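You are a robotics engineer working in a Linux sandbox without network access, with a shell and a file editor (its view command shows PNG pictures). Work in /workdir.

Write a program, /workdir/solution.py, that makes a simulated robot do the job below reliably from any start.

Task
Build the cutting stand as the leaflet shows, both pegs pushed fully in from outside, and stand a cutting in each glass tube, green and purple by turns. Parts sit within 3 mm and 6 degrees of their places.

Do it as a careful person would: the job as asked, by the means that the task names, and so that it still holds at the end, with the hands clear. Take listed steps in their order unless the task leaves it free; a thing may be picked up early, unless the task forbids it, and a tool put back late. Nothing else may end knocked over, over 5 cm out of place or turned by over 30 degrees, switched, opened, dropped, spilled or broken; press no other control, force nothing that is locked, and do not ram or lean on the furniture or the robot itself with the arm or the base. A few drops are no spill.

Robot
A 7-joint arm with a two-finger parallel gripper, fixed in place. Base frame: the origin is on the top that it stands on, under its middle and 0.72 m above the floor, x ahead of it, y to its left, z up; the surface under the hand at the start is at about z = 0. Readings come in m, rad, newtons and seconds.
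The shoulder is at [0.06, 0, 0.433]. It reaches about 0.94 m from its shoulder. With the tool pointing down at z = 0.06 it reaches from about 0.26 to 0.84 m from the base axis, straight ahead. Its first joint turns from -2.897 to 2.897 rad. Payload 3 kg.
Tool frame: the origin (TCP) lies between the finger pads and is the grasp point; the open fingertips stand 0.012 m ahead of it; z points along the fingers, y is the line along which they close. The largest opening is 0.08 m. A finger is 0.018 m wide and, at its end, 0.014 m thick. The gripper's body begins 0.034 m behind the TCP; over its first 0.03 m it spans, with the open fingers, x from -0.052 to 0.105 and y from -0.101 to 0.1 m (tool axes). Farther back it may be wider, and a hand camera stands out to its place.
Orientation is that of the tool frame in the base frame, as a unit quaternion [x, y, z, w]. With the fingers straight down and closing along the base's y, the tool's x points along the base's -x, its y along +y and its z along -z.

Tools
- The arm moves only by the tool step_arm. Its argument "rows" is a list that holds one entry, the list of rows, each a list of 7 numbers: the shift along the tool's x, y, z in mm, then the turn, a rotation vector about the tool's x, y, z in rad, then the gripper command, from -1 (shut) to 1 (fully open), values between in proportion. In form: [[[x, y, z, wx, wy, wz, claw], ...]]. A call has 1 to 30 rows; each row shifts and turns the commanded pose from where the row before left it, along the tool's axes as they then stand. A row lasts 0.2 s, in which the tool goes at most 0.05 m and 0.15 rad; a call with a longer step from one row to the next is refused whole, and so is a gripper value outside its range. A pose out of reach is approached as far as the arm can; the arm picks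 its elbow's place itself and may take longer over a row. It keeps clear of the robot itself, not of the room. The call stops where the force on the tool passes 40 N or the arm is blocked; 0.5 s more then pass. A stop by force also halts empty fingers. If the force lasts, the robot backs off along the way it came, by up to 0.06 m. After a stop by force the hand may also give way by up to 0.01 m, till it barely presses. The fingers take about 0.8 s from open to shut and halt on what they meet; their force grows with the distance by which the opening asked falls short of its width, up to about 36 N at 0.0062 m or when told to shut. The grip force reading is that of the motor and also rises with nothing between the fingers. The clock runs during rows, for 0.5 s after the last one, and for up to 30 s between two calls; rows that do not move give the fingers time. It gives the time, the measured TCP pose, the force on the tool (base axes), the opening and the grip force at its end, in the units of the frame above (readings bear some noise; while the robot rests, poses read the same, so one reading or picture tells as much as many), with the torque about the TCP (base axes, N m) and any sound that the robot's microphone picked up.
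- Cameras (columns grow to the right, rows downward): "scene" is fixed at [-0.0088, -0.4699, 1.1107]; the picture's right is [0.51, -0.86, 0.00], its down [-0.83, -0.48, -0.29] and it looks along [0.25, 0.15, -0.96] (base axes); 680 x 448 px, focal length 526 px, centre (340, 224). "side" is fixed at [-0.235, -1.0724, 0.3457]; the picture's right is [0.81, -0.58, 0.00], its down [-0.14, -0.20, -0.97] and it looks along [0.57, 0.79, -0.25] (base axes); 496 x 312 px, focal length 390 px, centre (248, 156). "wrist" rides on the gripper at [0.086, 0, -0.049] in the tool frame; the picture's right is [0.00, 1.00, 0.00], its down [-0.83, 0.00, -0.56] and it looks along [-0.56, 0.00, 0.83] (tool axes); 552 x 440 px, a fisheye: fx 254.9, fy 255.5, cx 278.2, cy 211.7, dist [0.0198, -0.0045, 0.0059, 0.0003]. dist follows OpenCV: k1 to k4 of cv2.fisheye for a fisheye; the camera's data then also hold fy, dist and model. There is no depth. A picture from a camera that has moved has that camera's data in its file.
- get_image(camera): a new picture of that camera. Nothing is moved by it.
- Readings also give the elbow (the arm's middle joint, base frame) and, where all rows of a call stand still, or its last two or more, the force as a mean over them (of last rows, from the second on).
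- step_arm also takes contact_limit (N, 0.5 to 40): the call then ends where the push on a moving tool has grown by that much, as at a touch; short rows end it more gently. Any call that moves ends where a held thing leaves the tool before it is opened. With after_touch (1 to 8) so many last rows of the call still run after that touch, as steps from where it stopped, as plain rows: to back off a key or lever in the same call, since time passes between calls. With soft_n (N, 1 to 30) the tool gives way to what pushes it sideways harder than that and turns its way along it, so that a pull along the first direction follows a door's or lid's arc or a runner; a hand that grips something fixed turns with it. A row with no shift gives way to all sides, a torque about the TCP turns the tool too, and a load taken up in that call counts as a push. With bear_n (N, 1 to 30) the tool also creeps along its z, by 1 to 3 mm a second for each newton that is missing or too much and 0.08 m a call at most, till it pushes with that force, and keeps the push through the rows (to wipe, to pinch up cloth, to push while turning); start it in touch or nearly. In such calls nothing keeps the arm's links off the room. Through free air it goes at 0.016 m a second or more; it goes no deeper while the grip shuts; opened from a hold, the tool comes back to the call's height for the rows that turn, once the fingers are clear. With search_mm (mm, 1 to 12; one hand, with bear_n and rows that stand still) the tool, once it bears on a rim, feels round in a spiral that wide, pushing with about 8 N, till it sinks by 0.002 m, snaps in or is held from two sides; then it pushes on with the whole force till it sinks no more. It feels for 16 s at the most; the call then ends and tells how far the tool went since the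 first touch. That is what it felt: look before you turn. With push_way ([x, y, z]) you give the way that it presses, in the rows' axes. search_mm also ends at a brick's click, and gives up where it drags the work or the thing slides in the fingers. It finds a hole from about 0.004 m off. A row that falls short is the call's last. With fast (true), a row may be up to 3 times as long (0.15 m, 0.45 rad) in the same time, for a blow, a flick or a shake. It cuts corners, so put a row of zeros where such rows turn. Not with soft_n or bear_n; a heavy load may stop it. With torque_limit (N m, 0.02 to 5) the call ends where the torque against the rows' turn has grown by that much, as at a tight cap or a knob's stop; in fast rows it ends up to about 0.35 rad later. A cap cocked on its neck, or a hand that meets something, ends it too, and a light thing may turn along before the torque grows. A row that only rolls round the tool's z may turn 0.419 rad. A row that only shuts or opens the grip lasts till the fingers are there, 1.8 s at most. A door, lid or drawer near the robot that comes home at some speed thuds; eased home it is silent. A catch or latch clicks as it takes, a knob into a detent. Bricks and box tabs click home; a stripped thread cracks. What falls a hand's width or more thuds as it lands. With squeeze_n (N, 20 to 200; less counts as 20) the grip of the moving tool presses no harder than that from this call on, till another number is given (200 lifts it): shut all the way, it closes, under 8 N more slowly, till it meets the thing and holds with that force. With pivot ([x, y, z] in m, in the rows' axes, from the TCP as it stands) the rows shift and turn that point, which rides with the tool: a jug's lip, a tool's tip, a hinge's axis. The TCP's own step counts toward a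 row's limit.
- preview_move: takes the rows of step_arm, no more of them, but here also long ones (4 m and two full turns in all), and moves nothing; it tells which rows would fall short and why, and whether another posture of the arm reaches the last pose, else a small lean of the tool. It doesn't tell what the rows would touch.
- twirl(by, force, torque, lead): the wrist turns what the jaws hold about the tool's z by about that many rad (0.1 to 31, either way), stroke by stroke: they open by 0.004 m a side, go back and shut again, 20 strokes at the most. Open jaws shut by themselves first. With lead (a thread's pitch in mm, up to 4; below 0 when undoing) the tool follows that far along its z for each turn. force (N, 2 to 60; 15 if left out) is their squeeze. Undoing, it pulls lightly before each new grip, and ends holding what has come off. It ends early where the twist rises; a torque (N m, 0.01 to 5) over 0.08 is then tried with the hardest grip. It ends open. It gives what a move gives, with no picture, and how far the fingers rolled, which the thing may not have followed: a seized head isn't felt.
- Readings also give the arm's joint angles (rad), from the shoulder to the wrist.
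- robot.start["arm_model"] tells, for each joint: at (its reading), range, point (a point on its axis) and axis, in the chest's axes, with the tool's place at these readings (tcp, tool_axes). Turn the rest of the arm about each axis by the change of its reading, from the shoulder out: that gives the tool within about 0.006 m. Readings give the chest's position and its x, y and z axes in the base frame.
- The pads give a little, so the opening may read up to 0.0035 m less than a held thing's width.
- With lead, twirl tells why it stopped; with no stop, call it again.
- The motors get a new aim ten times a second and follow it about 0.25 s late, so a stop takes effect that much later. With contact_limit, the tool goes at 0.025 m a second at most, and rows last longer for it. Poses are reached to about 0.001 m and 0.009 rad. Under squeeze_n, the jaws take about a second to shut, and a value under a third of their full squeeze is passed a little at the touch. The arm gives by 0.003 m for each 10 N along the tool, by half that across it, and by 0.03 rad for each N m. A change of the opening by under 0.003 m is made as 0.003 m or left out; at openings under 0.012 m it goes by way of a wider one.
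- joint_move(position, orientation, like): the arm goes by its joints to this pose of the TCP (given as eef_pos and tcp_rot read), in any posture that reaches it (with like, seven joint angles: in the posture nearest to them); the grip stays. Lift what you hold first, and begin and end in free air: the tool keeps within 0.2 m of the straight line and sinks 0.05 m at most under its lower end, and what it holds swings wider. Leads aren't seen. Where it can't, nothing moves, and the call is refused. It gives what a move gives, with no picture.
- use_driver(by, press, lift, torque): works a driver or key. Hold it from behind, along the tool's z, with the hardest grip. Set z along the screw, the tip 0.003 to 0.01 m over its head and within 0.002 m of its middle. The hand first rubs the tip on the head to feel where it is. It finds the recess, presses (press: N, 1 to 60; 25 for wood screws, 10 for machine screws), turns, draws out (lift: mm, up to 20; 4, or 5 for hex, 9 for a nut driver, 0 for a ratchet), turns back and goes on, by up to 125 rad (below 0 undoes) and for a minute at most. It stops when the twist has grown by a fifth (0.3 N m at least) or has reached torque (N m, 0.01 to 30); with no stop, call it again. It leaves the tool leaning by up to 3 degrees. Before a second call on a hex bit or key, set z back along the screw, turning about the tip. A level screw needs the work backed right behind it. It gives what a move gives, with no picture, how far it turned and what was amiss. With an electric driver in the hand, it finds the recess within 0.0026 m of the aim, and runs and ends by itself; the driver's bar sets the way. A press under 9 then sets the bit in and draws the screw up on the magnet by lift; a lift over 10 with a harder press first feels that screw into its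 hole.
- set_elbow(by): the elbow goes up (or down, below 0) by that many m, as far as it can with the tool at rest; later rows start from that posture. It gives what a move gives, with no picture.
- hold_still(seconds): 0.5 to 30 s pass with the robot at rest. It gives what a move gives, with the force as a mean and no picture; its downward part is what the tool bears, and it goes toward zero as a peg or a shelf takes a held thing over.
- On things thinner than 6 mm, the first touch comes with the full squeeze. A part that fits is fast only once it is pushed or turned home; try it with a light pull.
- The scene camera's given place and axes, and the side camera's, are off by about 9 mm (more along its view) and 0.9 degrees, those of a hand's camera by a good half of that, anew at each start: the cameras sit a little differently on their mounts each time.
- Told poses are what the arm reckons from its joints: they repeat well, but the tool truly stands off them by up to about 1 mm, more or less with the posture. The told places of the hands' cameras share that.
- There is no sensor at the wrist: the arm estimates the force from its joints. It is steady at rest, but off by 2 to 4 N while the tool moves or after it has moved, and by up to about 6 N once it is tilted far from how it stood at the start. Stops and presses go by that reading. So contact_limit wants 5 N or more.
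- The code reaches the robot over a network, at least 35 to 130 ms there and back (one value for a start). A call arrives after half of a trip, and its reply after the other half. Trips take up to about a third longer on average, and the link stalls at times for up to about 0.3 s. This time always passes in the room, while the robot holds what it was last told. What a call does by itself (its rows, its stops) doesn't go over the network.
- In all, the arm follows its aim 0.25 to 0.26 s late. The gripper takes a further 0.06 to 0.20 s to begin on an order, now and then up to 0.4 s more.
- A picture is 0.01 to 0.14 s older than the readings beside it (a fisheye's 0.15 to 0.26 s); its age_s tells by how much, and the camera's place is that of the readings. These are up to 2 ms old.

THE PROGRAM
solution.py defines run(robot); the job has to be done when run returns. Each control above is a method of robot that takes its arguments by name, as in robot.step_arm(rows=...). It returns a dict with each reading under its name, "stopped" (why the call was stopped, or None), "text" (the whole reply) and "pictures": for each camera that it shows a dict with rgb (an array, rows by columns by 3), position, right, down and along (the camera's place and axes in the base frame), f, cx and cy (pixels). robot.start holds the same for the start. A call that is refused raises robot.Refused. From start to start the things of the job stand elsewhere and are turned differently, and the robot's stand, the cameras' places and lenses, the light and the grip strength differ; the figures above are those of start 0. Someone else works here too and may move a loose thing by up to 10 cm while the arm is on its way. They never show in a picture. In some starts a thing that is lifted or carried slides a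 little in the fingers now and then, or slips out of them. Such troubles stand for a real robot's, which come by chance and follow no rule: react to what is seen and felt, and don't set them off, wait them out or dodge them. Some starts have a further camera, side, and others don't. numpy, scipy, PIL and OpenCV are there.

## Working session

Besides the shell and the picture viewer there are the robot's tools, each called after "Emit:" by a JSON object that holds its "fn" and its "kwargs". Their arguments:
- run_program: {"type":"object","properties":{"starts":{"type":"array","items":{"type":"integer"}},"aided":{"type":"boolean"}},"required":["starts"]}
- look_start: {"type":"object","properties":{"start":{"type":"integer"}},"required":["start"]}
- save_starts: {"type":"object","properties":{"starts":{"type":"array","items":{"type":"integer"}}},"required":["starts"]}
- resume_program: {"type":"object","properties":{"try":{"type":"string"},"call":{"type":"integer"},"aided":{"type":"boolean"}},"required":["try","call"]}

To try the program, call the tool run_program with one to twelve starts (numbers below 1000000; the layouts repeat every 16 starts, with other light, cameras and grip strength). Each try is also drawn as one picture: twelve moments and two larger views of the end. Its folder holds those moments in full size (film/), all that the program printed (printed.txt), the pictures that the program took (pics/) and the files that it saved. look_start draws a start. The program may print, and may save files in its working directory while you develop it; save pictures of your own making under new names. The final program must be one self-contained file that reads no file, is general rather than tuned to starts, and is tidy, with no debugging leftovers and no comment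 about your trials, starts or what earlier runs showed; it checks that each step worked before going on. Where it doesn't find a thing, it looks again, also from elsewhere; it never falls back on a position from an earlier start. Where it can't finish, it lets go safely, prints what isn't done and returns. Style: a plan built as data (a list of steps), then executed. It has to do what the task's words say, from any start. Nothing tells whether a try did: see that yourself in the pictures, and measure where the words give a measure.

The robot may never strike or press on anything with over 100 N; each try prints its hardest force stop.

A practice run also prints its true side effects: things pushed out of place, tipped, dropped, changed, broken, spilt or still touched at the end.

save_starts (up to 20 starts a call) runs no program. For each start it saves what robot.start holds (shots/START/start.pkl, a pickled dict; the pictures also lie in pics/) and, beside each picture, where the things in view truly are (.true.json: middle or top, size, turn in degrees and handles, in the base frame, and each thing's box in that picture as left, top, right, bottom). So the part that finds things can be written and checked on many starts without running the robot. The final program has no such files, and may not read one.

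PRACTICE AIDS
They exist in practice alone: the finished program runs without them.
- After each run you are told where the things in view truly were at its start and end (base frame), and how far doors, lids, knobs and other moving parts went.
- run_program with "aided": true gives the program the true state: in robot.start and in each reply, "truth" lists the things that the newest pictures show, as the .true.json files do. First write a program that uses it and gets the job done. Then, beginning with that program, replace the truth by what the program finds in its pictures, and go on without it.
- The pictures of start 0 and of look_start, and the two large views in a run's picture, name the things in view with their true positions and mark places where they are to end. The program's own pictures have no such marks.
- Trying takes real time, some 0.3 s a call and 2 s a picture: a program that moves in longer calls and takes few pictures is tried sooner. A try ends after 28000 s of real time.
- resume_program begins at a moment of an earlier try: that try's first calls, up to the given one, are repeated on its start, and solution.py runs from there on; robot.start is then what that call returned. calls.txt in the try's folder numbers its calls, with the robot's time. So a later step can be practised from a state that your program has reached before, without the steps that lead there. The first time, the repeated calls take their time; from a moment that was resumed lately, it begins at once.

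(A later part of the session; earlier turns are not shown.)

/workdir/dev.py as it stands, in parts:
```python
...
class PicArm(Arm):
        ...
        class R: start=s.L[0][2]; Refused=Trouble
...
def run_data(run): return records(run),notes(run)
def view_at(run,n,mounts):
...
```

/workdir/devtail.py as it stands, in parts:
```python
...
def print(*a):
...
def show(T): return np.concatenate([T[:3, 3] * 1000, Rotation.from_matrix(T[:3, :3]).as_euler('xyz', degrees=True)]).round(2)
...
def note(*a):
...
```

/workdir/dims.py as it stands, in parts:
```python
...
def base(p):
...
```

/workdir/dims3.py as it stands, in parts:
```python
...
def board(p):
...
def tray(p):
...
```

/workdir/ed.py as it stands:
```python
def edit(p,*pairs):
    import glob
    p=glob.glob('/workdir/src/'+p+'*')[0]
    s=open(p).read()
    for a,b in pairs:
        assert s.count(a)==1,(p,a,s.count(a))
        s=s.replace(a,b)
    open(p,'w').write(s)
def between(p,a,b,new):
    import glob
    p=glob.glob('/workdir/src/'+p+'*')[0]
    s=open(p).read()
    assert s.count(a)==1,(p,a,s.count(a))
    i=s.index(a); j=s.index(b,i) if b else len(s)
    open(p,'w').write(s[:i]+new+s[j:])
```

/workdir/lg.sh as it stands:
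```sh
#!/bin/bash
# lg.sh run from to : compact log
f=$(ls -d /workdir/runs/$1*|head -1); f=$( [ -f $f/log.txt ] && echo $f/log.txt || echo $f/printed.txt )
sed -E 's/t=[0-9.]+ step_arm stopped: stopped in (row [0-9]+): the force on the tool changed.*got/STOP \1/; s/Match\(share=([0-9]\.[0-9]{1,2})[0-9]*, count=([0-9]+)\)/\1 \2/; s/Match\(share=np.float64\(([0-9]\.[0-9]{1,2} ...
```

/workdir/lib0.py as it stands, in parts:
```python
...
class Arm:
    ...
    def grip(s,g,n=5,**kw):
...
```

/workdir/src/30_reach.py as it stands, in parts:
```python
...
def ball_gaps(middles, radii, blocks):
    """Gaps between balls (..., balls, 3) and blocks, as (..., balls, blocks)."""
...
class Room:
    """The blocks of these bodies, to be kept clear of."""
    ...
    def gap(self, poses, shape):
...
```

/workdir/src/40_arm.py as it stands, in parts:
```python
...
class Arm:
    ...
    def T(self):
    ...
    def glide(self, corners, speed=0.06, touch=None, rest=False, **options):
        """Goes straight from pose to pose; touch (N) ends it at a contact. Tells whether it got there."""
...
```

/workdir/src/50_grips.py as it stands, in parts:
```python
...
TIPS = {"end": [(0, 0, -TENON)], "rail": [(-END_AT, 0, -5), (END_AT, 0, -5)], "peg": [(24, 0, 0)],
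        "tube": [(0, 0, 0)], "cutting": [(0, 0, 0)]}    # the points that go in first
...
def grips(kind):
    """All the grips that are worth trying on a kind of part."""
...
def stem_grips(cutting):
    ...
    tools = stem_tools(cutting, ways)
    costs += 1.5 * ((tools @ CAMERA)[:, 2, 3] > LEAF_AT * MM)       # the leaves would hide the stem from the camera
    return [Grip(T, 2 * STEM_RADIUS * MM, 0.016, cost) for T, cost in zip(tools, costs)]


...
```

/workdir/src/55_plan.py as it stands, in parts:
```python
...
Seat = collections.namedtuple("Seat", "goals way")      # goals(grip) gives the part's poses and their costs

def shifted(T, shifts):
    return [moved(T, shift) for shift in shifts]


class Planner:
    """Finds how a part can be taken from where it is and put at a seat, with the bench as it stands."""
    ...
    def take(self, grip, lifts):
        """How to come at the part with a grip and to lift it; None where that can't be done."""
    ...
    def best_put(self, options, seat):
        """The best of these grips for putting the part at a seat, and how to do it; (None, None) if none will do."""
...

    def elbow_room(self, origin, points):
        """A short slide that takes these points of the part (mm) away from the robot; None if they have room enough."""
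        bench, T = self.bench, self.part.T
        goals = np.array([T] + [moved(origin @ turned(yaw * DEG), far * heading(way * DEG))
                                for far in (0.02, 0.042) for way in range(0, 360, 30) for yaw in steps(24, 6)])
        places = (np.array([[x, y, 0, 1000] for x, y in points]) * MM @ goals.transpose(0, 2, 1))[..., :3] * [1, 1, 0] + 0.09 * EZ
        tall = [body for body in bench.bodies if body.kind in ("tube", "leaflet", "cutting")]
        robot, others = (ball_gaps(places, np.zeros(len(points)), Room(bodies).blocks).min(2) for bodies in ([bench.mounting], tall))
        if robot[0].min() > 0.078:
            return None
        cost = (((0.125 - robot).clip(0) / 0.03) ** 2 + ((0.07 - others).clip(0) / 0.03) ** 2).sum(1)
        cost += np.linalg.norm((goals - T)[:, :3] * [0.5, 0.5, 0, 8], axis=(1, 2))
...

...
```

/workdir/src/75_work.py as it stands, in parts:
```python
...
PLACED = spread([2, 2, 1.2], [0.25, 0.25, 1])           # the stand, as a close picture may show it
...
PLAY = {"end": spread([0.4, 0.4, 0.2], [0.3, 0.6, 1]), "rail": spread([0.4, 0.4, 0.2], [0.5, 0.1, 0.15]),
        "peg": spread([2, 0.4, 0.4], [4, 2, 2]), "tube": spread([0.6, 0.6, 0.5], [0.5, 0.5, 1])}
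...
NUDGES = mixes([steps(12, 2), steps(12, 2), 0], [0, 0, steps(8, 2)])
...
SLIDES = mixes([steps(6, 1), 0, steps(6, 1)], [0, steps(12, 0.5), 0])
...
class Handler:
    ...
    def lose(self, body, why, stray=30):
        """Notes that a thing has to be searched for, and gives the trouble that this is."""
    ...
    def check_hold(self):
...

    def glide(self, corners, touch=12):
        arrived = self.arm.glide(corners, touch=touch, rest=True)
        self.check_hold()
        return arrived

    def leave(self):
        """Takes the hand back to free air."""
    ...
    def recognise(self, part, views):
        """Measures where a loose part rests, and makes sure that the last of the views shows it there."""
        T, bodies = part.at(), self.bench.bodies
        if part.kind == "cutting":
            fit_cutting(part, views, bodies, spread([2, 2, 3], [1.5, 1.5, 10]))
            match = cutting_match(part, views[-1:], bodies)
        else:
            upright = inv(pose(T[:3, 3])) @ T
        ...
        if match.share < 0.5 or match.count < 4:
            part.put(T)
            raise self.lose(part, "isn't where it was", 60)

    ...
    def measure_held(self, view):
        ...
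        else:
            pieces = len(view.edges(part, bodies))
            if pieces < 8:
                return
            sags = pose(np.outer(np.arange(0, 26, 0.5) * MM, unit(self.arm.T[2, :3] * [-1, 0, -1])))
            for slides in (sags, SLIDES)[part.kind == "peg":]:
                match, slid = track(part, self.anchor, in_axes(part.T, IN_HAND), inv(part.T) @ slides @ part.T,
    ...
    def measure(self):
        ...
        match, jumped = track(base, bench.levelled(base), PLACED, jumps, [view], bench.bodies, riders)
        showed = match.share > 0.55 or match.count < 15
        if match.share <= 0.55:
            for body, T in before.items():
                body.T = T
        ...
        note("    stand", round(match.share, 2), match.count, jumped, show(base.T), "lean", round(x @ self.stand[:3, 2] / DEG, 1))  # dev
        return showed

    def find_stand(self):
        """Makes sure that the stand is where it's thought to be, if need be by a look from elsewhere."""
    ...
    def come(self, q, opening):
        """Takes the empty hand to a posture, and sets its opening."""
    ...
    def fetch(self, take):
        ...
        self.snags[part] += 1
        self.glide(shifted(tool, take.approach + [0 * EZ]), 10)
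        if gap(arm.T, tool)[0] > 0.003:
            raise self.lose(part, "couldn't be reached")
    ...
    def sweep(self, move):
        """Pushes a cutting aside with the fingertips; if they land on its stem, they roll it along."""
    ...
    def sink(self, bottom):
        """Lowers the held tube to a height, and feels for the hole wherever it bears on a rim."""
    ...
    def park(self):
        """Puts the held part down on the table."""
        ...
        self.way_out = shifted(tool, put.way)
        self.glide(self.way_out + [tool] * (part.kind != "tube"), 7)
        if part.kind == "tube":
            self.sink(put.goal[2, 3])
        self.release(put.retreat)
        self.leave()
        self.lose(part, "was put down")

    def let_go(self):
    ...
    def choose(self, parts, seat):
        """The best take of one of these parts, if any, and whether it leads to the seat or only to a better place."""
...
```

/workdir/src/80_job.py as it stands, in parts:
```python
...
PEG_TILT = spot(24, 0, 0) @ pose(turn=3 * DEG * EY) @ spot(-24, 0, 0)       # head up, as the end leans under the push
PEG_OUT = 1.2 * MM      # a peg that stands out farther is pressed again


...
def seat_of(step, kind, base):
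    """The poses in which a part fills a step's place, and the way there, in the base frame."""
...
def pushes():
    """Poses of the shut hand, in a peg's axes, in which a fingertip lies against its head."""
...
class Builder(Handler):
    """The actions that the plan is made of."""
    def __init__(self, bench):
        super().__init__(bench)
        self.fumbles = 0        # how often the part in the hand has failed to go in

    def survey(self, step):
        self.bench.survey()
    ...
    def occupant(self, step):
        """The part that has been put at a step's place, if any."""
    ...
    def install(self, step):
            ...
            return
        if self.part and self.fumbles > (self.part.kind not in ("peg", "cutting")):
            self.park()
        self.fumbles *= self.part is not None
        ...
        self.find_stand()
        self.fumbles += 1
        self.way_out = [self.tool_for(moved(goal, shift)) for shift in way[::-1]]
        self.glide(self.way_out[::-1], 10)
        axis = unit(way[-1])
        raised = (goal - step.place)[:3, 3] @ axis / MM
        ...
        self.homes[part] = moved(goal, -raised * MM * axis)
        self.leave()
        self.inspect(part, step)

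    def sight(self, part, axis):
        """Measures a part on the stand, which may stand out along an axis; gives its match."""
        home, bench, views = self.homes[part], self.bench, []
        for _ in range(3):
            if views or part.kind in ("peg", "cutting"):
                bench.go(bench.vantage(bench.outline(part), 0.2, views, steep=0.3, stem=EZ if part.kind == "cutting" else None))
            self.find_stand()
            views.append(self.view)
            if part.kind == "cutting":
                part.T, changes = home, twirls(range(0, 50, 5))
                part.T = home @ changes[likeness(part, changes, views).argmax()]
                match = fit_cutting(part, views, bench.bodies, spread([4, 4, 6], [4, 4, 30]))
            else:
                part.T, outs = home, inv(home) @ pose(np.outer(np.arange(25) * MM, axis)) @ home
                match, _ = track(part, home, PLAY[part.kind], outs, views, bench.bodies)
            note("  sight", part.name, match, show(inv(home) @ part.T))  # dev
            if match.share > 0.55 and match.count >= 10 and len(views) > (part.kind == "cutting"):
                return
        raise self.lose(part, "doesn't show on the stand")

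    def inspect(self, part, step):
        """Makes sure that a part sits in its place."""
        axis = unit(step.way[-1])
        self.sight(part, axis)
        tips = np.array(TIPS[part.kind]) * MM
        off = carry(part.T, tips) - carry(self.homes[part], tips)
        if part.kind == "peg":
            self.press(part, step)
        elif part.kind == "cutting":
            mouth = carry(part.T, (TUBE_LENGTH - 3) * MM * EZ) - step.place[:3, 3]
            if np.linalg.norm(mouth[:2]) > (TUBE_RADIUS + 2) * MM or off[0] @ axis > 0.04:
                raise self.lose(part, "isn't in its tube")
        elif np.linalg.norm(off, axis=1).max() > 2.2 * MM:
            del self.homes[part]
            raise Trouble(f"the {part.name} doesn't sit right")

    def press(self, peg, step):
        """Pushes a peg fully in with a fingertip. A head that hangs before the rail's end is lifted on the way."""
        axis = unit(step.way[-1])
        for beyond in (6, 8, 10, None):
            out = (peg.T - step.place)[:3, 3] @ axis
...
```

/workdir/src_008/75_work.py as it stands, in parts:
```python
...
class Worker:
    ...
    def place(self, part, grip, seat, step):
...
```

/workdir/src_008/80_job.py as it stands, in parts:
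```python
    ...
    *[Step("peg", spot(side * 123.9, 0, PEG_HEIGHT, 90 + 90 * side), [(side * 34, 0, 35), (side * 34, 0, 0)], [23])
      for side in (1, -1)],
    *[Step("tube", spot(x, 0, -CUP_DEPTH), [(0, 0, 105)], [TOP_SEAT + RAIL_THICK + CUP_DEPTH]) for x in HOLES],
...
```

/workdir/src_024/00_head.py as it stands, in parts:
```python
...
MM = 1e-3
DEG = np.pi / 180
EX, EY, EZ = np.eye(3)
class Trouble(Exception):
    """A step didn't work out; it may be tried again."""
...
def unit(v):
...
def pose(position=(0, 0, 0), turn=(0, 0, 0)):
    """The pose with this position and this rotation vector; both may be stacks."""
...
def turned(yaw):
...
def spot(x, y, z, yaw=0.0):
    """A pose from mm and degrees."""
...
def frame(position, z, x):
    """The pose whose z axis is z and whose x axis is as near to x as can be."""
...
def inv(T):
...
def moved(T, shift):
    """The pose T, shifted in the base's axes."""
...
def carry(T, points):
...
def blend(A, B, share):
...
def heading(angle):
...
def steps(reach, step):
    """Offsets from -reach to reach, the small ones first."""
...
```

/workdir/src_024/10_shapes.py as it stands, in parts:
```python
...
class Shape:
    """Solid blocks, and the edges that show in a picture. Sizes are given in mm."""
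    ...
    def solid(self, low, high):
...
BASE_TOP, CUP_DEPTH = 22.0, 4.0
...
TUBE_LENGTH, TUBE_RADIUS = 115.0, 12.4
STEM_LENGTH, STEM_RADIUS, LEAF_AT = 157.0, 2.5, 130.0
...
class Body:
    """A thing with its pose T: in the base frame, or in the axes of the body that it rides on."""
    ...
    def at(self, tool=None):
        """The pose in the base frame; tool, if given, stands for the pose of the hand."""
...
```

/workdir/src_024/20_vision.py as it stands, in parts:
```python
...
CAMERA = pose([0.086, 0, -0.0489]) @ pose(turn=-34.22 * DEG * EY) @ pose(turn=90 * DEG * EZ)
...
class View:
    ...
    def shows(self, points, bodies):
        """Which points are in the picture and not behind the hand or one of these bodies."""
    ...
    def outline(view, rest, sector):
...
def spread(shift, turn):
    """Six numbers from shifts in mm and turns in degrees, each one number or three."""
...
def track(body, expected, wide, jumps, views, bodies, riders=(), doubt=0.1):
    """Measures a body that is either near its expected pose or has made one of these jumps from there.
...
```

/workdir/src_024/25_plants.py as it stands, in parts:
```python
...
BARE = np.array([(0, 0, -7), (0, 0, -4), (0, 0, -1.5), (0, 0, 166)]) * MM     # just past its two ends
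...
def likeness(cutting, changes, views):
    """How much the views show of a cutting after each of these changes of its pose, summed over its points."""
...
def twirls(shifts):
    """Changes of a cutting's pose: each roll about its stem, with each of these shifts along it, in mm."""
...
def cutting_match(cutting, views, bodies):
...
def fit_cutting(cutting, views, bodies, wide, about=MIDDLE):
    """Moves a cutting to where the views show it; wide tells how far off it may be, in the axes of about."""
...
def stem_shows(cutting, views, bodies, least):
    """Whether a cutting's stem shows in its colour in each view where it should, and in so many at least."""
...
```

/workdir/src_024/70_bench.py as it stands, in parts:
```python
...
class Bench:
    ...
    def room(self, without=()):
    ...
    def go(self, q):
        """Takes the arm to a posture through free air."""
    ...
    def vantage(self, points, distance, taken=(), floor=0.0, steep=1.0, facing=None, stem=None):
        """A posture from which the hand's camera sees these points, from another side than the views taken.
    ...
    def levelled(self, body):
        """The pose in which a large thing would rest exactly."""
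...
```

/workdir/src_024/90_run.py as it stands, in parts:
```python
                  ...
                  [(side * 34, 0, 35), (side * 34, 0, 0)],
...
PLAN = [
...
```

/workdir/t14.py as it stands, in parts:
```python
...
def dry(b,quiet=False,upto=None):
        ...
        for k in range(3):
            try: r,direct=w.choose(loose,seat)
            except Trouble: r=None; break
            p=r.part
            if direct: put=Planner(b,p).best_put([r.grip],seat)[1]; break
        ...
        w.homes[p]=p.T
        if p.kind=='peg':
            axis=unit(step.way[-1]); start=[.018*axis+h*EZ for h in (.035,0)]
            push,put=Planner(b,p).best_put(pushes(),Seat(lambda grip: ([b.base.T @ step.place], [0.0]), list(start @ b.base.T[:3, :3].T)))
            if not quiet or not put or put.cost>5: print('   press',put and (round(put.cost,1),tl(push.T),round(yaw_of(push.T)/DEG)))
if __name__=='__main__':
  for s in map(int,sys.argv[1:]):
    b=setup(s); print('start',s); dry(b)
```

```bash
cd /workdir && ./lg.sh 024_start5 | grep -B4 -A8 "isn't where" | grep -v 'land\|candidate' | cut -c1-170 | head -50; echo ...; ./lg.sh 024_start14 | grep -B6 -A14 "slipped" | grep -v 'land\|candidate' | cut -c1-170 | head -30
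```

```text
[354] sight tube 0.81 15 [-0.13 0.1 -0.12 0.02 -0.11 -0.]
[354] === step tube 5 in the stand t 598.6 cpu 74
[354] take tube True 1.9 [0. 0. 102. 180. 30. 135.]
[358] recognise tube 0.48 23 [1.31 -0.48 0. 0.08 0.05 -0.]
!! tube 5 in the stand: the tube isn't where it was
[358] === step tube 5 in the stand t 606.6 cpu 74
[364] search board True [738.94 -335.37 0. 0. 0. -0.11]
--
[822] search purple cutting False [360.26 -312.66 27.49 -1.07 -1.53 46.26]
[834] search purple cutting True [496.59 -308.77 181.94 -101.63 -49.95 98.22]
[834] take purple cutting True 15.9 [9.04 -5.61 79.22 -180. 60. -31.84]
[840] recognise purple cutting 0.46 32 [-2.14 -2.9 -3.27 -2.15 0.96 1.87]
!! purple cutting in tube 4: the purple cutting isn't where it was
[840] === step purple cutting in tube 4 t 1369.1 cpu 151
[852] search purple cutting True [486.24 -305.82 158.42 84.57 -57.56 -83.96]
!! purple cutting in tube 4: no way to take the purple cutting
[852] === step purple cutting in tube 4 t 1388.0 cpu 156
!! purple cutting in tube 4: no way to take the purple cutting
!! Not done: purple cutting in tube 4
...
[115] sight lower rail 0.87 168 [-0.03 -0.08 0.1 -0.01 0.02 0.11]
[115] === step top rail on the ends t 198.6 cpu 45
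[115] take top rail True 0.7 [8. 0. 6.64 180. -30. 0.]
[118] recognise top rail 0.99 170 [0.16 0.06 0.2 -0. 0.12 0.]
[120] width 0.0556 squeeze 44.1 off [0.19 0.36 -0.56 -0.11 -0.05 -0.26]
 [122] STOP row 3: the held thing left the tool; the commanded pose is now the measured one F=[-0.1, 1.0, 0.9]
!! top rail on the ends: the top rail slipped out of the fingers
[122] === step top rail on the ends t 211.3 cpu 45
```

```bash
cd /workdir && ./py t42.py 024_start1 024_start4 024_start5 024_start9 024_start14 | cut -c1-170
```

```text
start1 632 g tilt 60 cam 0.9 | sag -0.9 pivot 4.0 (7.6) or sag -6.5 (7.8) | sag -0.4 pivot 4.5 (7.9) or sag -6.0 (7.8) | 
start1 671 p tilt 59 cam -0.9 | sag -3.2 pivot -4.5 (1.2) or sag -25.0 (0.0) | sag -1.9 pivot -4.5 (1.3) or sag -25.0 (0.0) | 
start1 711 g tilt 75 cam 1.0 | sag 1.5 pivot -8.5 (1.6) or sag -25.0 (0.0) | sag 2.0 pivot -8.5 (0.7) or sag -25.0 (0.0) | 
start1 750 p tilt 90 cam 1.0 | sag 4.9 pivot -25.0 (0.0) or sag -25.0 (-0.0) | sag -0.0 pivot -25.0 (0.0) or sag -25.0 (0.0) | 
start1 809 g tilt 91 cam -1.0 | sag 2.3 pivot 2.0 (4.7) or sag 14.0 (5.1) | sag 1.8 pivot 6.0 (4.2) or sag 25.0 (1.2) | 
start1 844 p tilt 75 cam 1.0 | sag 2.1 pivot -25.0 (0.0) or sag 16.0 (0.0) | sag 1.3 pivot -25.0 (0.0) or sag -25.0 (0.0) | 
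start4 359 g tilt 60 cam 0.9 | sag 4.0 pivot -0.5 (7.7) or sag 0.5 (7.7) | sag 4.1 pivot -0.5 (7.7) or sag 0.5 (7.6) | 
start4 399 p tilt 75 cam 1.0 | sag -0.5 pivot -25.0 (0.0) or sag 11.5 (0.1) | sag -0.3 pivot -25.0 (0.0) or sag 10.5 (0.1) | 
start4 439 g tilt 60 cam -0.9 | sag -1.0 pivot 24.5 (5.8) or sag -25.0 (0.0) | sag -0.6 pivot 24.5 (5.3) or sag -25.0 (0.0) | 
start4 477 p tilt 60 cam -0.9 | sag -3.8 pivot 20.5 (4.7) or sag -25.0 (0.0) | sag -4.9 pivot 20.0 (4.2) or sag -25.0 (0.0) | 
start4 517 g tilt 90 cam 1.0 | sag 1.2 pivot 2.5 (8.0) or sag 0.5 (8.0) | sag 2.0 pivot 2.0 (8.0) or sag 0.5 (8.0) | 
start5 414 g tilt 60 cam 0.9 | sag -3.9 pivot 2.5 (6.8) or sag -3.0 (7.0) | sag -0.2 pivot 0.0 (7.8) or sag 0.0 (7.8) | 
start5 458 p tilt 60 cam 0.9 | sag -4.6 pivot 4.0 (7.8) or sag -5.5 (7.8) | sag -4.0 pivot 4.0 (7.8) or sag -5.0 (7.9) | 
start5 508 g tilt 60 cam 0.9 | sag 5.6 pivot 0.5 (7.7) or sag -0.5 (7.8) | sag 4.1 pivot -0.5 (7.8) or sag 0.5 (8.0) | 
start5 545 p tilt 60 cam 0.9 | sag -0.5 pivot 0.0 (7.7) or sag -0.5 (7.8) | sag -1.2 pivot 0.5 (7.5) or sag -1.0 (7.8) | 
start5 588 g tilt 90 cam 1.0 | sag 5.2 pivot -25.0 (0.0) or sag -25.0 (0.0) | sag 5.3 pivot -25.0 (0.0) or sag -25.0 (0.0) | 
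start5 636 p tilt 45 cam -0.7 | sag -3.0 pivot 4.5 (3.0) or sag -1.0 (0.2) | sag -4.9 pivot 4.0 (2.4) or sag -25.0 (0.0) | 
start5 773 g tilt 75 cam 1.0 | sag -2.1 pivot -7.5 (0.9) or sag -25.0 (0.0) | sag -2.2 pivot -13.5 (3.2) or sag -25.0 (0.0) | 
start9 358 g tilt 60 cam 0.9 | sag 1.6 pivot -0.5 (7.8) or sag 1.0 (7.8) | sag 0.5 pivot -0.5 (7.9) or sag 0.5 (7.9) | 
start9 401 p tilt 60 cam 0.9 | sag 0.8 pivot 0.0 (7.7) or sag 0.0 (7.7) | sag 0.2 pivot 0.0 (7.7) or sag 0.0 (7.7) | 
start9 440 g tilt 75 cam 1.0 | sag -0.6 pivot -5.0 (0.0) or sag 5.5 (1.0) | sag 0.1 pivot -5.0 (2.6) or sag 6.0 (1.1) | 
start9 476 p tilt 45 cam 0.7 | sag 2.0 pivot -0.5 (7.6) or sag 0.5 (7.6) | sag 1.7 pivot -0.5 (7.8) or sag 1.0 (7.8) | 
start9 517 g tilt 81 cam -1.0 | sag -0.2 pivot -6.5 (7.3) or sag -17.0 (6.9) | 
start9 580 g tilt 60 cam 0.9 | sag 1.0 pivot 0.0 (7.9) or sag 0.0 (7.9) | sag 1.2 pivot 0.0 (7.7) or sag 0.0 (7.7) | 
start14 397 g tilt 60 cam 0.9 | sag -0.3 pivot 1.0 (8.0) or sag -1.0 (7.9) | sag -0.1 pivot 1.0 (7.9) or sag -1.0 (7.8) | 
start14 460 p tilt 85 cam -1.0 | sag -2.9 pivot -3.0 (6.7) or sag -4.0 (6.5) | 
start14 494 p tilt 60 cam 0.9 | sag -0.6 pivot 0.5 (7.9) or sag -0.5 (7.8) | sag -1.0 pivot 0.5 (7.7) or sag -1.0 (7.9) | 
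start14 531 g tilt 58 cam -0.8 | sag -1.6 pivot -18.5 (2.9) or sag -25.0 (0.0) | sag -1.9 pivot 13.5 (1.1) or sag -25.0 (0.0) | 
start14 572 p tilt 44 cam -0.7 | sag -2.0 pivot 0.5 (3.4) or sag -9.0 (3.1) | sag -1.5 pivot 0.5 (2.6) or sag -5.5 (2.6) | 
start14 721 g tilt 80 cam 1.0 | sag -1.9 pivot -5.5 (8.0) or sag -1.5 (8.0) | 
start14 754 g tilt 75 cam 1.0 | sag 0.9 pivot -8.0 (2.4) or sag -25.0 (0.0) | sag -0.3 pivot -8.0 (2.2) or sag -25.0 (0.0) | 
```

```bash
cd /workdir && cat > t49.py <<'E'
from t24 import *
ims=[]
for run in sys.argv[1:]:
    L,N=run_data(run)
    for n,tag,st in N:
        if tag.strip()!='sight' or st['step'][0] not in (6,9) or (st['step'][0]==9 and st['step'][1]>1): continue
        w=bench_at(run,n); b=w.bench; step=LOCK_RAIL[st['step'][1]]; peg=w.occupant(step)
        if peg is None: continue
        v=view_at(run,n,st['mounts']); home=w.homes[peg]; axis=unit(step.way[-1]); was=(peg.T-home)[:3,3]@axis/MM
        outs=inv(home) @ pose(np.outer(np.arange(25) * MM, axis)) @ home
        res=[]
        for d in (0.1,0.0):
            peg.T=home; m,j=track(peg,home,PLAY['peg'],outs,[v],b.bodies,doubt=d); res.append('%.1f(%.2f)'%((peg.T-home)[:3,3]@axis/MM,m.share))
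        peg.T=home; sc=sweep(peg,outs[:9],[v],b.bodies)
        peg.T=home; ang=np.degrees(np.arcsin(unit(v.eye-peg.at()[:3,3])@(b.base.T[:3,:3]@axis)))
        print(run[4:],n,'was %.1f'%was,*res,'view',round(ang),(sc*100).round().astype(int))
E
./py t49.py 024_start0 024_start1 024_start4 024_start5 024_start7 024_start8 024_start9 024_start14 | cut -c1-150
```

```text
start0 280 was 0.2 0.2(0.48) 0.2(0.48) view -2 [  3   0   0   0  -2  -8 -12 -11  -7]
start0 283 was 3.1 3.5(0.57) 3.5(0.57) view 3 [ 3  6 13 18 17 11 10 12 11]
start0 294 was 1.2 1.2(0.67) 1.2(0.67) view 1 [ 6  5  4  2 -1 -4  1  9 13]
start1 412 was 5.4 5.4(0.82) 5.4(0.82) view 0 [13 16 19 21 23 26 28 27 25]
start1 423 was 0.6 0.6(0.76) 0.6(0.76) view 15 [25 23 22 23 22 20 18 16 13]
start1 453 was -0.2 -0.2(0.73) 3.2(0.77) view 0 [14 16 21 23 21 18 18 19 19]
start1 863 was 0.3 0.3(0.70) 0.3(0.70) view 13 [ 9  1 -3 -2  2  4  4  3  1]
start1 866 was 0.1 0.1(0.68) 3.3(0.78) view 0 [11 15 21 23 20 15 14 16 17]
start4 193 was 0.8 0.8(0.66) 4.1(0.75) view -1 [15 13 12 16 19 16 11  8  9]
start4 227 was 8.9 8.9(0.80) 8.9(0.80) view -1 [ 5  5  5  6  8 10 13 20 28]
start4 238 was 0.2 0.2(0.61) 0.2(0.61) view 2 [18 14  5 -2 -5 -2  4  6  5]
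start4 536 was 4.0 4.0(0.92) 4.0(0.92) view 13 [14 16 18 22 26 25 22 20 18]
start4 548 was 0.1 0.1(0.75) 0.1(0.75) view 0 [17 14 11  8  6  5  7  9  9]
start4 552 was 0.2 0.2(0.71) 0.2(0.71) view 0 [18 16 13  8  1 -2  0  1  1]
start5 236 was 7.8 7.8(0.88) 7.8(0.88) view 0 [ 7  8 11 14 15 15 19 26 32]
start5 246 was 0.6 0.6(0.74) 0.6(0.74) view 1 [15 15 13 10  5  2  6 11 13]
start5 274 was 0.1 0.1(0.67) 0.1(0.67) view -17 [15 16 15 15 13  9  3 -2 -2]
start7 220 was 6.9 6.9(0.89) 6.9(0.89) view 1 [ 8  9 13 18 22 25 31 34 33]
start7 230 was 1.2 1.2(0.72) 1.3(0.76) view 3 [31 32 28 19 12  9 10 11 11]
start7 239 was 0.1 0.1(0.63) 0.1(0.65) view 1 [16 13  7  1 -3 -4 -2  1  3]
start7 282 was 7.5 7.5(0.88) 7.5(0.88) view -1 [ 5  5  5  7 10 13 18 25 27]
start7 294 was 0.7 0.7(0.80) 0.7(0.81) view 3 [12 11  6  0 -5 -5 -2  2  4]
start8 360 was 8.8 8.8(0.92) 8.8(0.92) view 0 [ 7  6  7  9 11 11 13 20 28]
start8 370 was 0.6 0.6(0.72) 0.7(0.72) view -13 [15 16 15 14 10  6  3  2  3]
start8 373 was 9.7 9.7(0.89) 9.7(0.89) view 13 [ 5  3  5 11 17 19 19 21 23]
start8 382 was 1.0 1.0(0.67) 1.0(0.67) view 3 [  7   8   1  -8 -11  -9  -5  -2   0]
start9 185 was 4.6 4.6(0.85) 4.6(0.85) view -1 [11 11 11 15 18 18 15 15 14]
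start9 195 was -0.1 -0.1(0.67) 1.6(0.70) view 2 [17 20 22 19 14  8  8 13 13]
start9 224 was 8.6 8.6(0.87) 8.6(0.87) view 0 [13 14 16 18 18 18 23 31 35]
start9 234 was 1.2 1.2(0.79) 1.2(0.79) view -13 [20 22 21 16 10  6  5  7 10]
start9 244 was 0.0 0.0(0.75) 0.0(0.75) view 0 [18 20 19 16 11  8  8  9  8]
start9 606 was 1.1 1.1(0.87) 1.1(0.87) view 15 [20 19 17 16 14 12 11 10  8]
start9 609 was 0.3 0.3(0.71) 0.3(0.74) view -2 [15 12  6  1 -2 -4 -3  0  2]
start14 187 was 7.9 7.9(0.98) 7.9(0.98) view 15 [ 3  5 11 18 24 27 29 33 32]
start14 197 was 0.7 0.7(0.75) 0.7(0.76) view 0 [13 12 10  8  6  4  4  7  9]
start14 223 was -0.3 -0.3(0.83) 3.3(0.85) view -17 [23 22 25 26 25 20 13 10 11]
```

```bash
cd /workdir && python - <<'E'
from ed import edit,between
# F: room for the base
between('55','    def elbow_room(self','        places = ','''    def elbow_room(self, origin, points):
        """A short slide that takes these points of the part (mm) away from the robot; None if they have room enough."""
        bench, T, (enough, reaches, turn) = self.bench, self.part.T, LEEWAY[self.part.kind]
        goals = np.array([T] + [moved(origin @ turned(yaw * DEG), far * heading(way * DEG))
                                for far in reaches for way in range(0, 360, 30) for yaw in steps(turn, 6)])
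''')
edit('55',('''        if robot[0].min() > 0.078:
            return None
        cost = (((0.125 - robot).clip(0)''','''        if robot[0].min() > enough:
            return None
        cost = (((enough + 0.045 - robot).clip(0)'''),
('''def shifted(T, shifts):''','''# How near to the robot the stand and the tray may be left, and how far they may be slid (m) and turned (degrees).
LEEWAY = {"base": (0.105, (0.02, 0.042, 0.065, 0.09), 36), "tray": (0.078, (0.02, 0.042), 24)}


def shifted(T, shifts):'''),
('''


# How near to the robot''','''
# How near to the robot'''))
edit('90',('for side in (1, -1)]','for side in (-1, 1)]'))
# C
edit('50',('''    costs += 1.5 * ((tools @ CAMERA)[:, 2, 3] > LEAF_AT * MM)       # the leaves would hide the stem from the camera
''','''    costs += 2 * ((tools @ CAMERA)[:, 2, 3] > LEAF_AT * MM) + (ways[:, 2] + 30).clip(0) / 20    # where the cut end won't show
'''))
between('75','''        if part.kind == "cutting":
            part.T, views = self.anchor''','''        else:
            pieces = len''','''        if part.kind == "cutting":
            pads = frame(self.grip.T[2, 3] * EZ, EZ, np.cross(self.anchor[1, :3], EZ))
            swivel = 1.5 if view.shows(carry(view.tool @ self.anchor, BARE[:1]), bodies)[0] else 0.1
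            for wide in (spread([0.5, 0.4, 2.5], [0.7, swivel, 8]), spread([2, 0.4, 5], [1, 8, 16])):
                part.T = self.anchor
                match = fit_cutting(part, [view], bodies, wide, pads)
                if stem_shows(part, [view], bodies, 1):
                    break
            else:
                part.T = last
''')
# G
edit('75',('''            for slides in (sags, SLIDES)[part.kind == "peg":]:''','''            for slides in {"peg": [SLIDES], "tube": [sags]}.get(part.kind, [sags, SLIDES]):'''),
('''        T, bodies = part.at(), self.bench.bodies
        if part.kind == "cutting":
            fit_cutting(part, views, bodies, spread([2, 2, 3], [1.5, 1.5, 10]))
            match = cutting_match(part, views[-1:], bodies)
''','''        T, bodies, board = part.at(), self.bench.bodies, self.bench.board
        before = {body: body.T for body in (part, board)}
        if part.kind == "cutting":
            fit_cutting(part, views, bodies, spread([2, 2, 3], [1.5, 1.5, 10]))
            match = cutting_match(part, views[-1:], bodies)
        elif part.parent is board:      # its rack tells more of a glass tube's place than its own faint edges
            match, _ = track(board, self.bench.levelled(board), PLACED, NUDGES, views, bodies, [(part, part.T, PLAY["tube"])])
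            part.T, board.T = inv(self.bench.levelled(board)) @ part.at(), self.bench.levelled(board)
'''),
('''            part.put(T)
            raise self.lose(part, "isn't where it was", 60)''','''            part.T, board.T = before
            raise self.lose(part, "isn't where it was", 60)'''),
('before = {body: body.T for body in (part, board)}','before = part.T, board.T'),
# H
('''        showed = match.share > 0.55 or match.count < 15
        if match.share <= 0.55:
''','''        upright = abs(base.T[2, 3] - BASE_TOP * MM) < 0.004 and np.abs(base.T[2, :2]).max() < 1.3 * DEG
        found = match.share > 0.55 and upright
        if not found:
'''),
('        return showed\n','        return found or match.count < 15\n'))
# A, B
between('80','    def sight(self','''    def press(self''','''    def sight(self, part, axis):
        """Measures a part on the stand, which may stand out along an axis."""
        home, bench, views = self.homes[part], self.bench, []
        for _ in range(4):
            if views or part.kind in ("peg", "cutting"):
                bench.go(bench.vantage(bench.outline(part), 0.2, views, steep=0.3, stem=self.base.T[:3, 0]))
            self.find_stand()
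            views.append(self.view)
            if part.kind == "cutting":
                part.T, changes = home, twirls(range(0, 50, 5))
                part.T = home @ changes[likeness(part, changes, views).argmax()]
                match = fit_cutting(part, views, bench.bodies + [Body("glass", GLASS, self.base.T)], spread([4, 4, 6], [4, 4, 30]))
            else:
                part.T, outs = home, inv(home) @ pose(np.outer(np.arange(25) * MM, axis)) @ home
                match, _ = track(part, home, PLAY[part.kind], outs, views[-1:], bench.bodies, doubt=0.1 * (part.kind != "peg"))
            note("  sight", part.name, match, show(inv(home) @ part.T))  # dev
            if match.share > 0.55 and match.count >= 10 and len(views) > (part.kind == "cutting"):
                return
        raise self.lose(part, "doesn't show on the stand")

    def inspect(self, part, step):
        """Makes sure that a part sits in its place; a peg is pressed home."""
        axis, tips = unit(step.way[-1]), np.array(TIPS[part.kind]) * MM

        def measured():
            self.sight(part, axis)
            return carry(part.T, tips) - carry(self.homes[part], tips)

        off = measured()
        if part.kind == "peg":
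            for allowed, beyond in PRESSES:
                if (off[0] @ axis > allowed * MM or part not in self.pressed) and self.press(part, step, beyond * MM):
                    off = measured()
            if off[0] @ axis > 2.4 * MM:
                raise Trouble("the peg doesn't go fully in")
        elif part.kind == "cutting":
            mouth = carry(part.T, (TUBE_LENGTH - 3) * MM * EZ) - step.place[:3, 3]
            if np.linalg.norm(mouth[:2]) > (TUBE_RADIUS + 2) * MM or off[0] @ axis > 0.04:
                raise self.lose(part, "isn't in its tube")
        elif np.linalg.norm(off, axis=1).max() > 2.2 * MM:
            del self.homes[part]
            raise Trouble(f"the {part.name} doesn't sit right")

''')
between('80','    def press(self',None,'''    def press(self, peg, step, beyond):
        """Pushes a peg in with a fingertip, if there is room. A head that hangs before the rail's end is lifted on the way."""
        axis = unit(step.way[-1])
        out = (peg.T - step.place)[:3, 3] @ axis
        start = [(out + 0.01) * axis + height * EZ for height in (0.035, 0)]
        seat = Seat(lambda grip: ([self.base.T @ step.place], [0.0]), list(start @ self.base.T[:3, :3].T))
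        push, put = Planner(self.bench, peg).best_put(pushes(), seat)
        if put is None:
            return False
        self.come(put.q, 0.0)
        self.find_stand()
        up = (out > 0.011) * 0.003 * EZ
        shifts = start + [(out - 0.003) * axis, (out - 0.004) * axis + up, up - beyond * axis]
        tools = [self.base.T @ moved(step.place, shift) @ push.T for shift in shifts]
        self.way_out = tools[1::-1]
        self.glide(tools, 10)
        self.pressed.add(peg)
        self.leave()
        return True
''')
edit('80',('''PEG_OUT = 1.2 * MM      # a peg that stands out farther is pressed again
''','''PRESSES = [(1.4, 6), (1.8, 8), (2.2, 10)]   # mm: a peg that stands out farther than this is pushed this far past its place
GLASS = Shape().solid([-93, -13, 0], [93, 13, TUBE_LENGTH - 3])     # the row of tubes, behind which a stem fades
'''),
('''has failed to go in
''','''has failed to go in
        self.pressed = set()    # the pegs that have been pressed home
'''),
('''(self.part.kind not in ("peg", "cutting")):
            self.park()''','''(self.part.kind in ("end", "rail")):
            self.park()'''),
('''        self.fumbles += 1
''','''        self.fumbles += 1
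        if kind == "peg" and gap(inv(part.T), self.grip.T)[1] > 6 * DEG:
            raise Trouble("the peg has turned in the fingers")
'''),
('''        self.leave()
        self.inspect(part, step)''','''        self.pressed.discard(part)
        self.leave()
        self.inspect(part, step)'''))
E
sed -n '/def install/,/self.inspect(part, step)/p' src/80_job.py; sed -n 1,14p src/55_plan.py
```

```text
    def install(self, step):
        """Puts a part in its place, unless one sits there already."""
        self.tidy_up()
        if self.occupant(step):
            self.inspect(self.occupant(step), step)
            return
        if self.part and self.fumbles > (self.part.kind in ("end", "rail")):
            self.park()
        self.fumbles *= self.part is not None
        kind = next(part.kind for part in self.bench.parts if part.name == step.part)
        if self.base not in self.bench.bodies and not self.bench.search(self.base):
            raise Trouble("the stand is nowhere to be seen")
        put = self.bring(step.part, seat_of(step, kind, self.base.T))
        part, goal, way = self.part, inv(self.base.T) @ put.goal, np.array(step.way) * MM
        self.bench.go(put.q)
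        self.find_stand()
        self.fumbles += 1
        if kind == "peg" and gap(inv(part.T), self.grip.T)[1] > 6 * DEG:
            raise Trouble("the peg has turned in the fingers")
        self.way_out = [self.tool_for(moved(goal, shift)) for shift in way[::-1]]
        self.glide(self.way_out[::-1], 10)
        axis = unit(way[-1])
        raised = (goal - step.place)[:3, 3] @ axis / MM
        tilt = step.place @ PEG_TILT @ inv(step.place) if kind == "peg" else np.eye(4)
        self.send_home(tilt @ goal, axis, [gate._replace(mouth=gate.mouth - raised) for gate in step.gates])
        self.release(put.retreat, self.base)
        self.homes[part] = moved(goal, -raised * MM * axis)
        self.pressed.discard(part)
        self.leave()
        self.inspect(part, step)


# ---------------------------------------------------------------- ways to take a part and to put it

Take = collections.namedtuple("Take", "part grip approach lift q cost")
Put = collections.namedtuple("Put", "goal way retreat q cost")
Slide = collections.namedtuple("Slide", "grip goal q cost")
Seat = collections.namedtuple("Seat", "goals way")      # goals(grip) gives the part's poses and their costs
# How near to the robot the stand and the tray may be left, and how far they may be slid (m) and turned (degrees).
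LEEWAY = {"base": (0.105, (0.02, 0.042, 0.065, 0.09), 36), "tray": (0.078, (0.02, 0.042), 24)}


def shifted(T, shifts):
    return [moved(T, shift) for shift in shifts]
```

```bash
cd /workdir && python - <<'E'
from ed import edit
edit('75',('''    def glide(self, corners, touch=12):
        arrived = self.arm.glide(corners, touch=touch, rest=True)
        self.check_hold()
        return arrived
''','''    def glide(self, corners, touch=12, speed=0.06):
        arrived = self.arm.glide(corners, speed, touch, rest=True)
        self.check_hold()
        return arrived

    def ease(self, corners, touch):
        """Glides, and takes the last bit slowly, as it ends close to something hard."""
        near = blend(corners[-1], corners[-2], min(0.005 / gap(*corners[-2:])[0], 1))
        return self.glide(corners[:-1] + [near], touch) and self.glide(corners[-1:], touch, 0.008)
'''),
('''        self.glide(shifted(tool, take.approach + [0 * EZ]), 10)
''','''        self.ease(shifted(tool, take.approach + [0 * EZ]), 10)
'''),
('''        self.glide(self.way_out + [tool] * (part.kind != "tube"), 7)
        if part.kind == "tube":
            self.sink(put.goal[2, 3])
''','''        if part.kind == "tube":
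            self.glide(self.way_out, 7)
            self.sink(put.goal[2, 3])
        else:
            self.ease(self.way_out + [tool], 7)
'''))
s=open('t14.py').read()
s=s.replace("""            try: r,direct=w.choose(loose,seat)
            except Trouble: r=None; break
""","""            r,direct=w.choose(loose,seat)
            if r is None: break
""").replace("""        if p.kind=='peg':
""","""        if p.kind=='peg':
            T0=b.base.T
            for dx in (-20,20):
                b.base.T=T0@spot(dx,0,0); g,pp=Planner(b,p).best_put(grips('peg'),seat_of(step,'peg',b.base.T))
                if pp is None: print('   peg fails with stand shifted',dx)
            b.base.T=T0
""").replace("dry(b)\n","dry(b,True,'cutting' if s in (2,3,6,10,11,13,15) else None)\n")
open('t14.py','w').write(s)
E
(./py t14.py 0 1 2 3 4 5 6 7 > /tmp/a.txt 2>&1 & ./py t14.py 8 9 10 11 12 13 14 15 > /tmp/b.txt 2>&1; wait); cat /tmp/a.txt /tmp/b.txt | cut -c1-150
```

```text
start 0
   room round the base [ -1.58  89.99 -30.  ] [ 20.   0.   8. 180.   0. -90.] 1.6 0.0
   room round the tray [36.31 21.1  18.  ] [ 60.  -90.2  25.  180.    0.  180. ] 1.2 0.2
   peg fully in its end PARK(3.6)  1.5 grip [-17.   0.   9.] 14 tilt 15 15 cam 0.3 lift 2 put 0.6 [ 84.3 180. ] 0.8 s
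start 1
   room round the tray [-37.01 -19.86  24.  ] [  0.  -90.2  25.  180.    0.    0. ] 0.3 0.3
   peg fails with stand shifted 20
   green cutting in tube 5  11.2 grip [  7.  -2. 106.] 5 tilt 6 90 cam 1.0 lift 2 put 4.6 [  45.5  -105.91] 0.3 s
start 2
   room round the base [  0.5   19.99 -12.  ] [ 20.   0.   8. 180.   0. -90.] 1.0 0.0
   room round the tray [37.14 19.61 18.  ] [ 45.   -90.2   27.05 180.   -15.   180.  ] 1.3 0.2
   peg fully in its end PARK(7.1)  1.5 grip [-17.   0.   9.] 14 tilt 15 15 cam 0.3 lift 2 put 0.6 [ 84.3 180. ] 1.0 s
start 3
start 4
start 5
start 6
start 7
   room round the base [ 15.16 -13.05  24.  ] [ 20.   0.   8. 180.   0.  90.] 1.1 0.0
   purple cutting in tube 4 PARK(6.8)  5.2 grip [ -4.   2. 111.] 5 tilt 10 75 cam -1.0 lift 2 put 3.8 [43.41 67.49] 1.7 s
   green cutting in tube 5  8.7 grip [-9.  1. 76.] 5 tilt 15 75 cam 1.0 lift 2 put 3.2 [52.93 38.34] 0.2 s
start 8
   room round the base [-14.74  63.31 -12.  ] [ 20.   0.   8. 180.   0.  90.] 1.7 0.0
   room round the tray [37.64 18.64 24.  ] [  0.  -90.2  25.  180.    0.    0. ] 0.7 0.3
   peg fully in its end PARK(4.7)  2.1 grip [-17.   0.   9.] 14 tilt 15 15 cam -0.3 lift 2 put 0.7 [ 84.3 180. ] 0.9 s
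   green cutting in tube 3  10.2 grip [ 9. -4. 90.] 5 tilt 53 75 cam -1.0 lift 2 put 7.3 [63.93 99.52] 2.0 s
   green cutting in tube 5 PARK(3.5)  2.8 grip [  5.  -2. 112.] 5 tilt 25 60 cam -0.9 lift 2 put 1.6 [ 19.19 172.94] 1.6 s
start 9
   green cutting in tube 5 PARK(11.7)  3.8 grip [  4.  -7. 114.] 5 tilt 28 60 cam -0.9 lift 2 put 2.0 [ 17.45 -41.85] 1.9 s
start 10
start 11
   peg fails with stand shifted 20
start 12
   peg fails with stand shifted 20
   purple cutting in tube 4  13.0 grip [ 7. -6. 84.] 5 tilt 8 105 cam 1.0 lift 2 put 5.7 [ 64.42 -66.07] 0.1 s
   green cutting in tube 5 PARK(12.7)  3.6 grip [ -5.   2. 112.] 5 tilt 25 60 cam -0.9 lift 2 put 2.8 [44.19 34.03] 1.3 s
start 13
start 14
   purple cutting in tube 2 PARK(6.4)  2.3 grip [ -0.  -8. 114.] 5 tilt 25 60 cam -0.9 lift 2 put 1.7 [ 17.45 -14.43] 7.9 s
   purple cutting in tube 4 PARK(6.5)  3.9 grip [  5.  -2. 112.] 5 tilt 25 60 cam -0.9 lift 2 put 3.1 [ 19.19 160.02] 1.1 s
   green cutting in tube 5 PARK(3.4)  3.4 grip [ -5.   2. 112.] 5 tilt 25 60 cam -0.9 lift 2 put 2.5 [19.19 34.03] 1.3 s
start 15
   room round the base [ -5.01  19.36 -36.  ] [ 20.   0.   8. 180.   0. -90.] 1.0 0.0
   room round the tray [42.   0.5 24. ] [  0.  -90.2  25.  180.    0.    0. ] 0.7 0.2
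   peg fully in its end PARK(8.0)  1.5 grip [-17.   0.   9.] 14 tilt 15 15 cam -0.3 lift 2 put 0.6 [ 84.3 180. ] 0.6 s
```

```bash
cd /workdir && cat > t50.py <<'E'
from t14 import *
for s in range(16):
    b=setup(s); w=Builder(b)
    sl=Planner(b,b.base).elbow_room(b.levelled(b.base),PLAN[1][0].place)
    if sl: b.base.T=sl.goal
    sl=Planner(b,b.tray).elbow_room(b.levelled(b.tray),PLAN[3][0].place)
    if sl: b.tray.T=sl.goal
    for st in PLAN[2]+PLAN[4]+PLAN[5]:
        p=[p for p in b.parts if p.name==st.part and p not in w.homes][0]; p.parent=b.base; p.T=st.place; w.homes[p]=p.T
    p=[p for p in b.parts if p.name=='peg'][0]; T0=b.base.T; out=[]
    for st in LOCK_RAIL:
        row=[]
        for dx in (-30,-15,0,15,30):
            b.base.T=T0@spot(dx,0,0); g,pp=Planner(b,p).best_put(grips('peg'),seat_of(st,'peg',b.base.T))
            row.append('%4.1f'%pp.cost if pp else '  --')
        out.append(' '.join(row))
    b.base.T=T0
    pts=carry(T0,np.array([[-170,0,68],[170,0,68]])*MM)
    tall=[x for x in b.bodies if x.kind in('tube','leaflet','cutting')]; R=Room(tall); g=ball_gaps(pts,np.zeros(2),R.blocks)
    print(s,' | '.join(out),'r',np.linalg.norm(pts[:,:2],axis=1).round(2),'robot',(ball_gaps(pts,np.zeros(2),Room([b.mounting]).blocks).min(1)*1e3).round(),'others',(g.min(1)*1e3).round(),R.kinds[g.argmin(1)])
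E
./py t50.py
```

```text
0  1.1  1.1  1.1  1.1  1.2 |  0.6  0.6  0.6  0.6  1.7 r [0.29 0.45] robot [146. 252.] others [171. 105.] ['leaflet' 'cutting']
1  0.8  0.8  0.8  0.7  0.7 |  0.6  0.6  2.0   --   -- r [0.45 0.69] robot [300. 517.] others [265.  15.] ['leaflet' 'tube']
2  1.2  1.2  1.3  1.3  1.2 |  0.5  0.5  0.5  0.5  0.6 r [0.31 0.5 ] robot [145. 327.] others [193. 100.] ['leaflet' 'tube']
3  1.2  1.0  1.0  1.0  0.9 |  0.6  0.6  0.6  0.6  4.0 r [0.36 0.61] robot [186. 344.] others [344.  48.] ['leaflet' 'tube']
4  0.8  0.8  0.8  0.8  0.8 |  0.5  0.5  0.5  0.5  0.5 r [0.4  0.59] robot [215. 330.] others [301.  73.] ['leaflet' 'tube']
5  0.9  0.9  0.9  0.8  0.8 |  0.5  0.6  0.6  0.6  1.1 r [0.39 0.66] robot [203. 471.] others [230.  48.] ['leaflet' 'tube']
6  1.2  1.1  1.1  1.1  1.1 |  0.5  0.5  0.6  0.6  0.6 r [0.34 0.62] robot [143. 359.] others [205.  69.] ['leaflet' 'tube']
7  1.0  1.1  1.2  1.2  1.2 |  0.6  0.6  0.6  0.5  0.5 r [0.31 0.49] robot [147. 292.] others [ 85. 278.] ['tube' 'leaflet']
8  0.6  0.6  0.6  0.6  0.6 |  0.6  0.6  0.7  0.6  0.6 r [0.36 0.34] robot [211. 147.] others [129.  65.] ['leaflet' 'tube']
9  0.7  0.7  0.7  0.7  0.7 |  0.5  0.5  0.5  0.5  0.5 r [0.44 0.61] robot [239. 346.] others [307.  54.] ['leaflet' 'cutting']
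10  0.7  0.7  0.7  0.7  0.7 |  0.5  0.5  0.6  0.6  0.6 r [0.42 0.66] robot [236. 466.] others [268.  72.] ['leaflet' 'tube']
11  1.1  1.0  1.0  0.9  0.8 |  0.6  1.5  1.5  5.1   -- r [0.37 0.64] robot [160. 381.] others [222.  28.] ['leaflet' 'tube']
12  1.2  1.2  1.2  1.1  1.3 |  0.5  0.5  0.6  1.8   -- r [0.36 0.66] robot [139. 393.] others [237.  40.] ['leaflet' 'tube']
13  1.0  1.0  0.9  0.8  0.8 |  0.5  0.6  0.6  0.6  0.6 r [0.39 0.62] robot [193. 361.] others [281.  58.] ['leaflet' 'tube']
14  1.3  1.3  1.3  1.2  1.2 |  0.5  0.5  0.5  0.6  0.6 r [0.36 0.68] robot [121. 418.] others [184.  69.] ['leaflet' 'tube']
15  1.1  1.2  1.2  1.2  1.2 |  0.5  0.5  0.5  0.5  0.5 r [0.33 0.5 ] robot [144. 342.] others [179.  63.] ['leaflet' 'tube']
```

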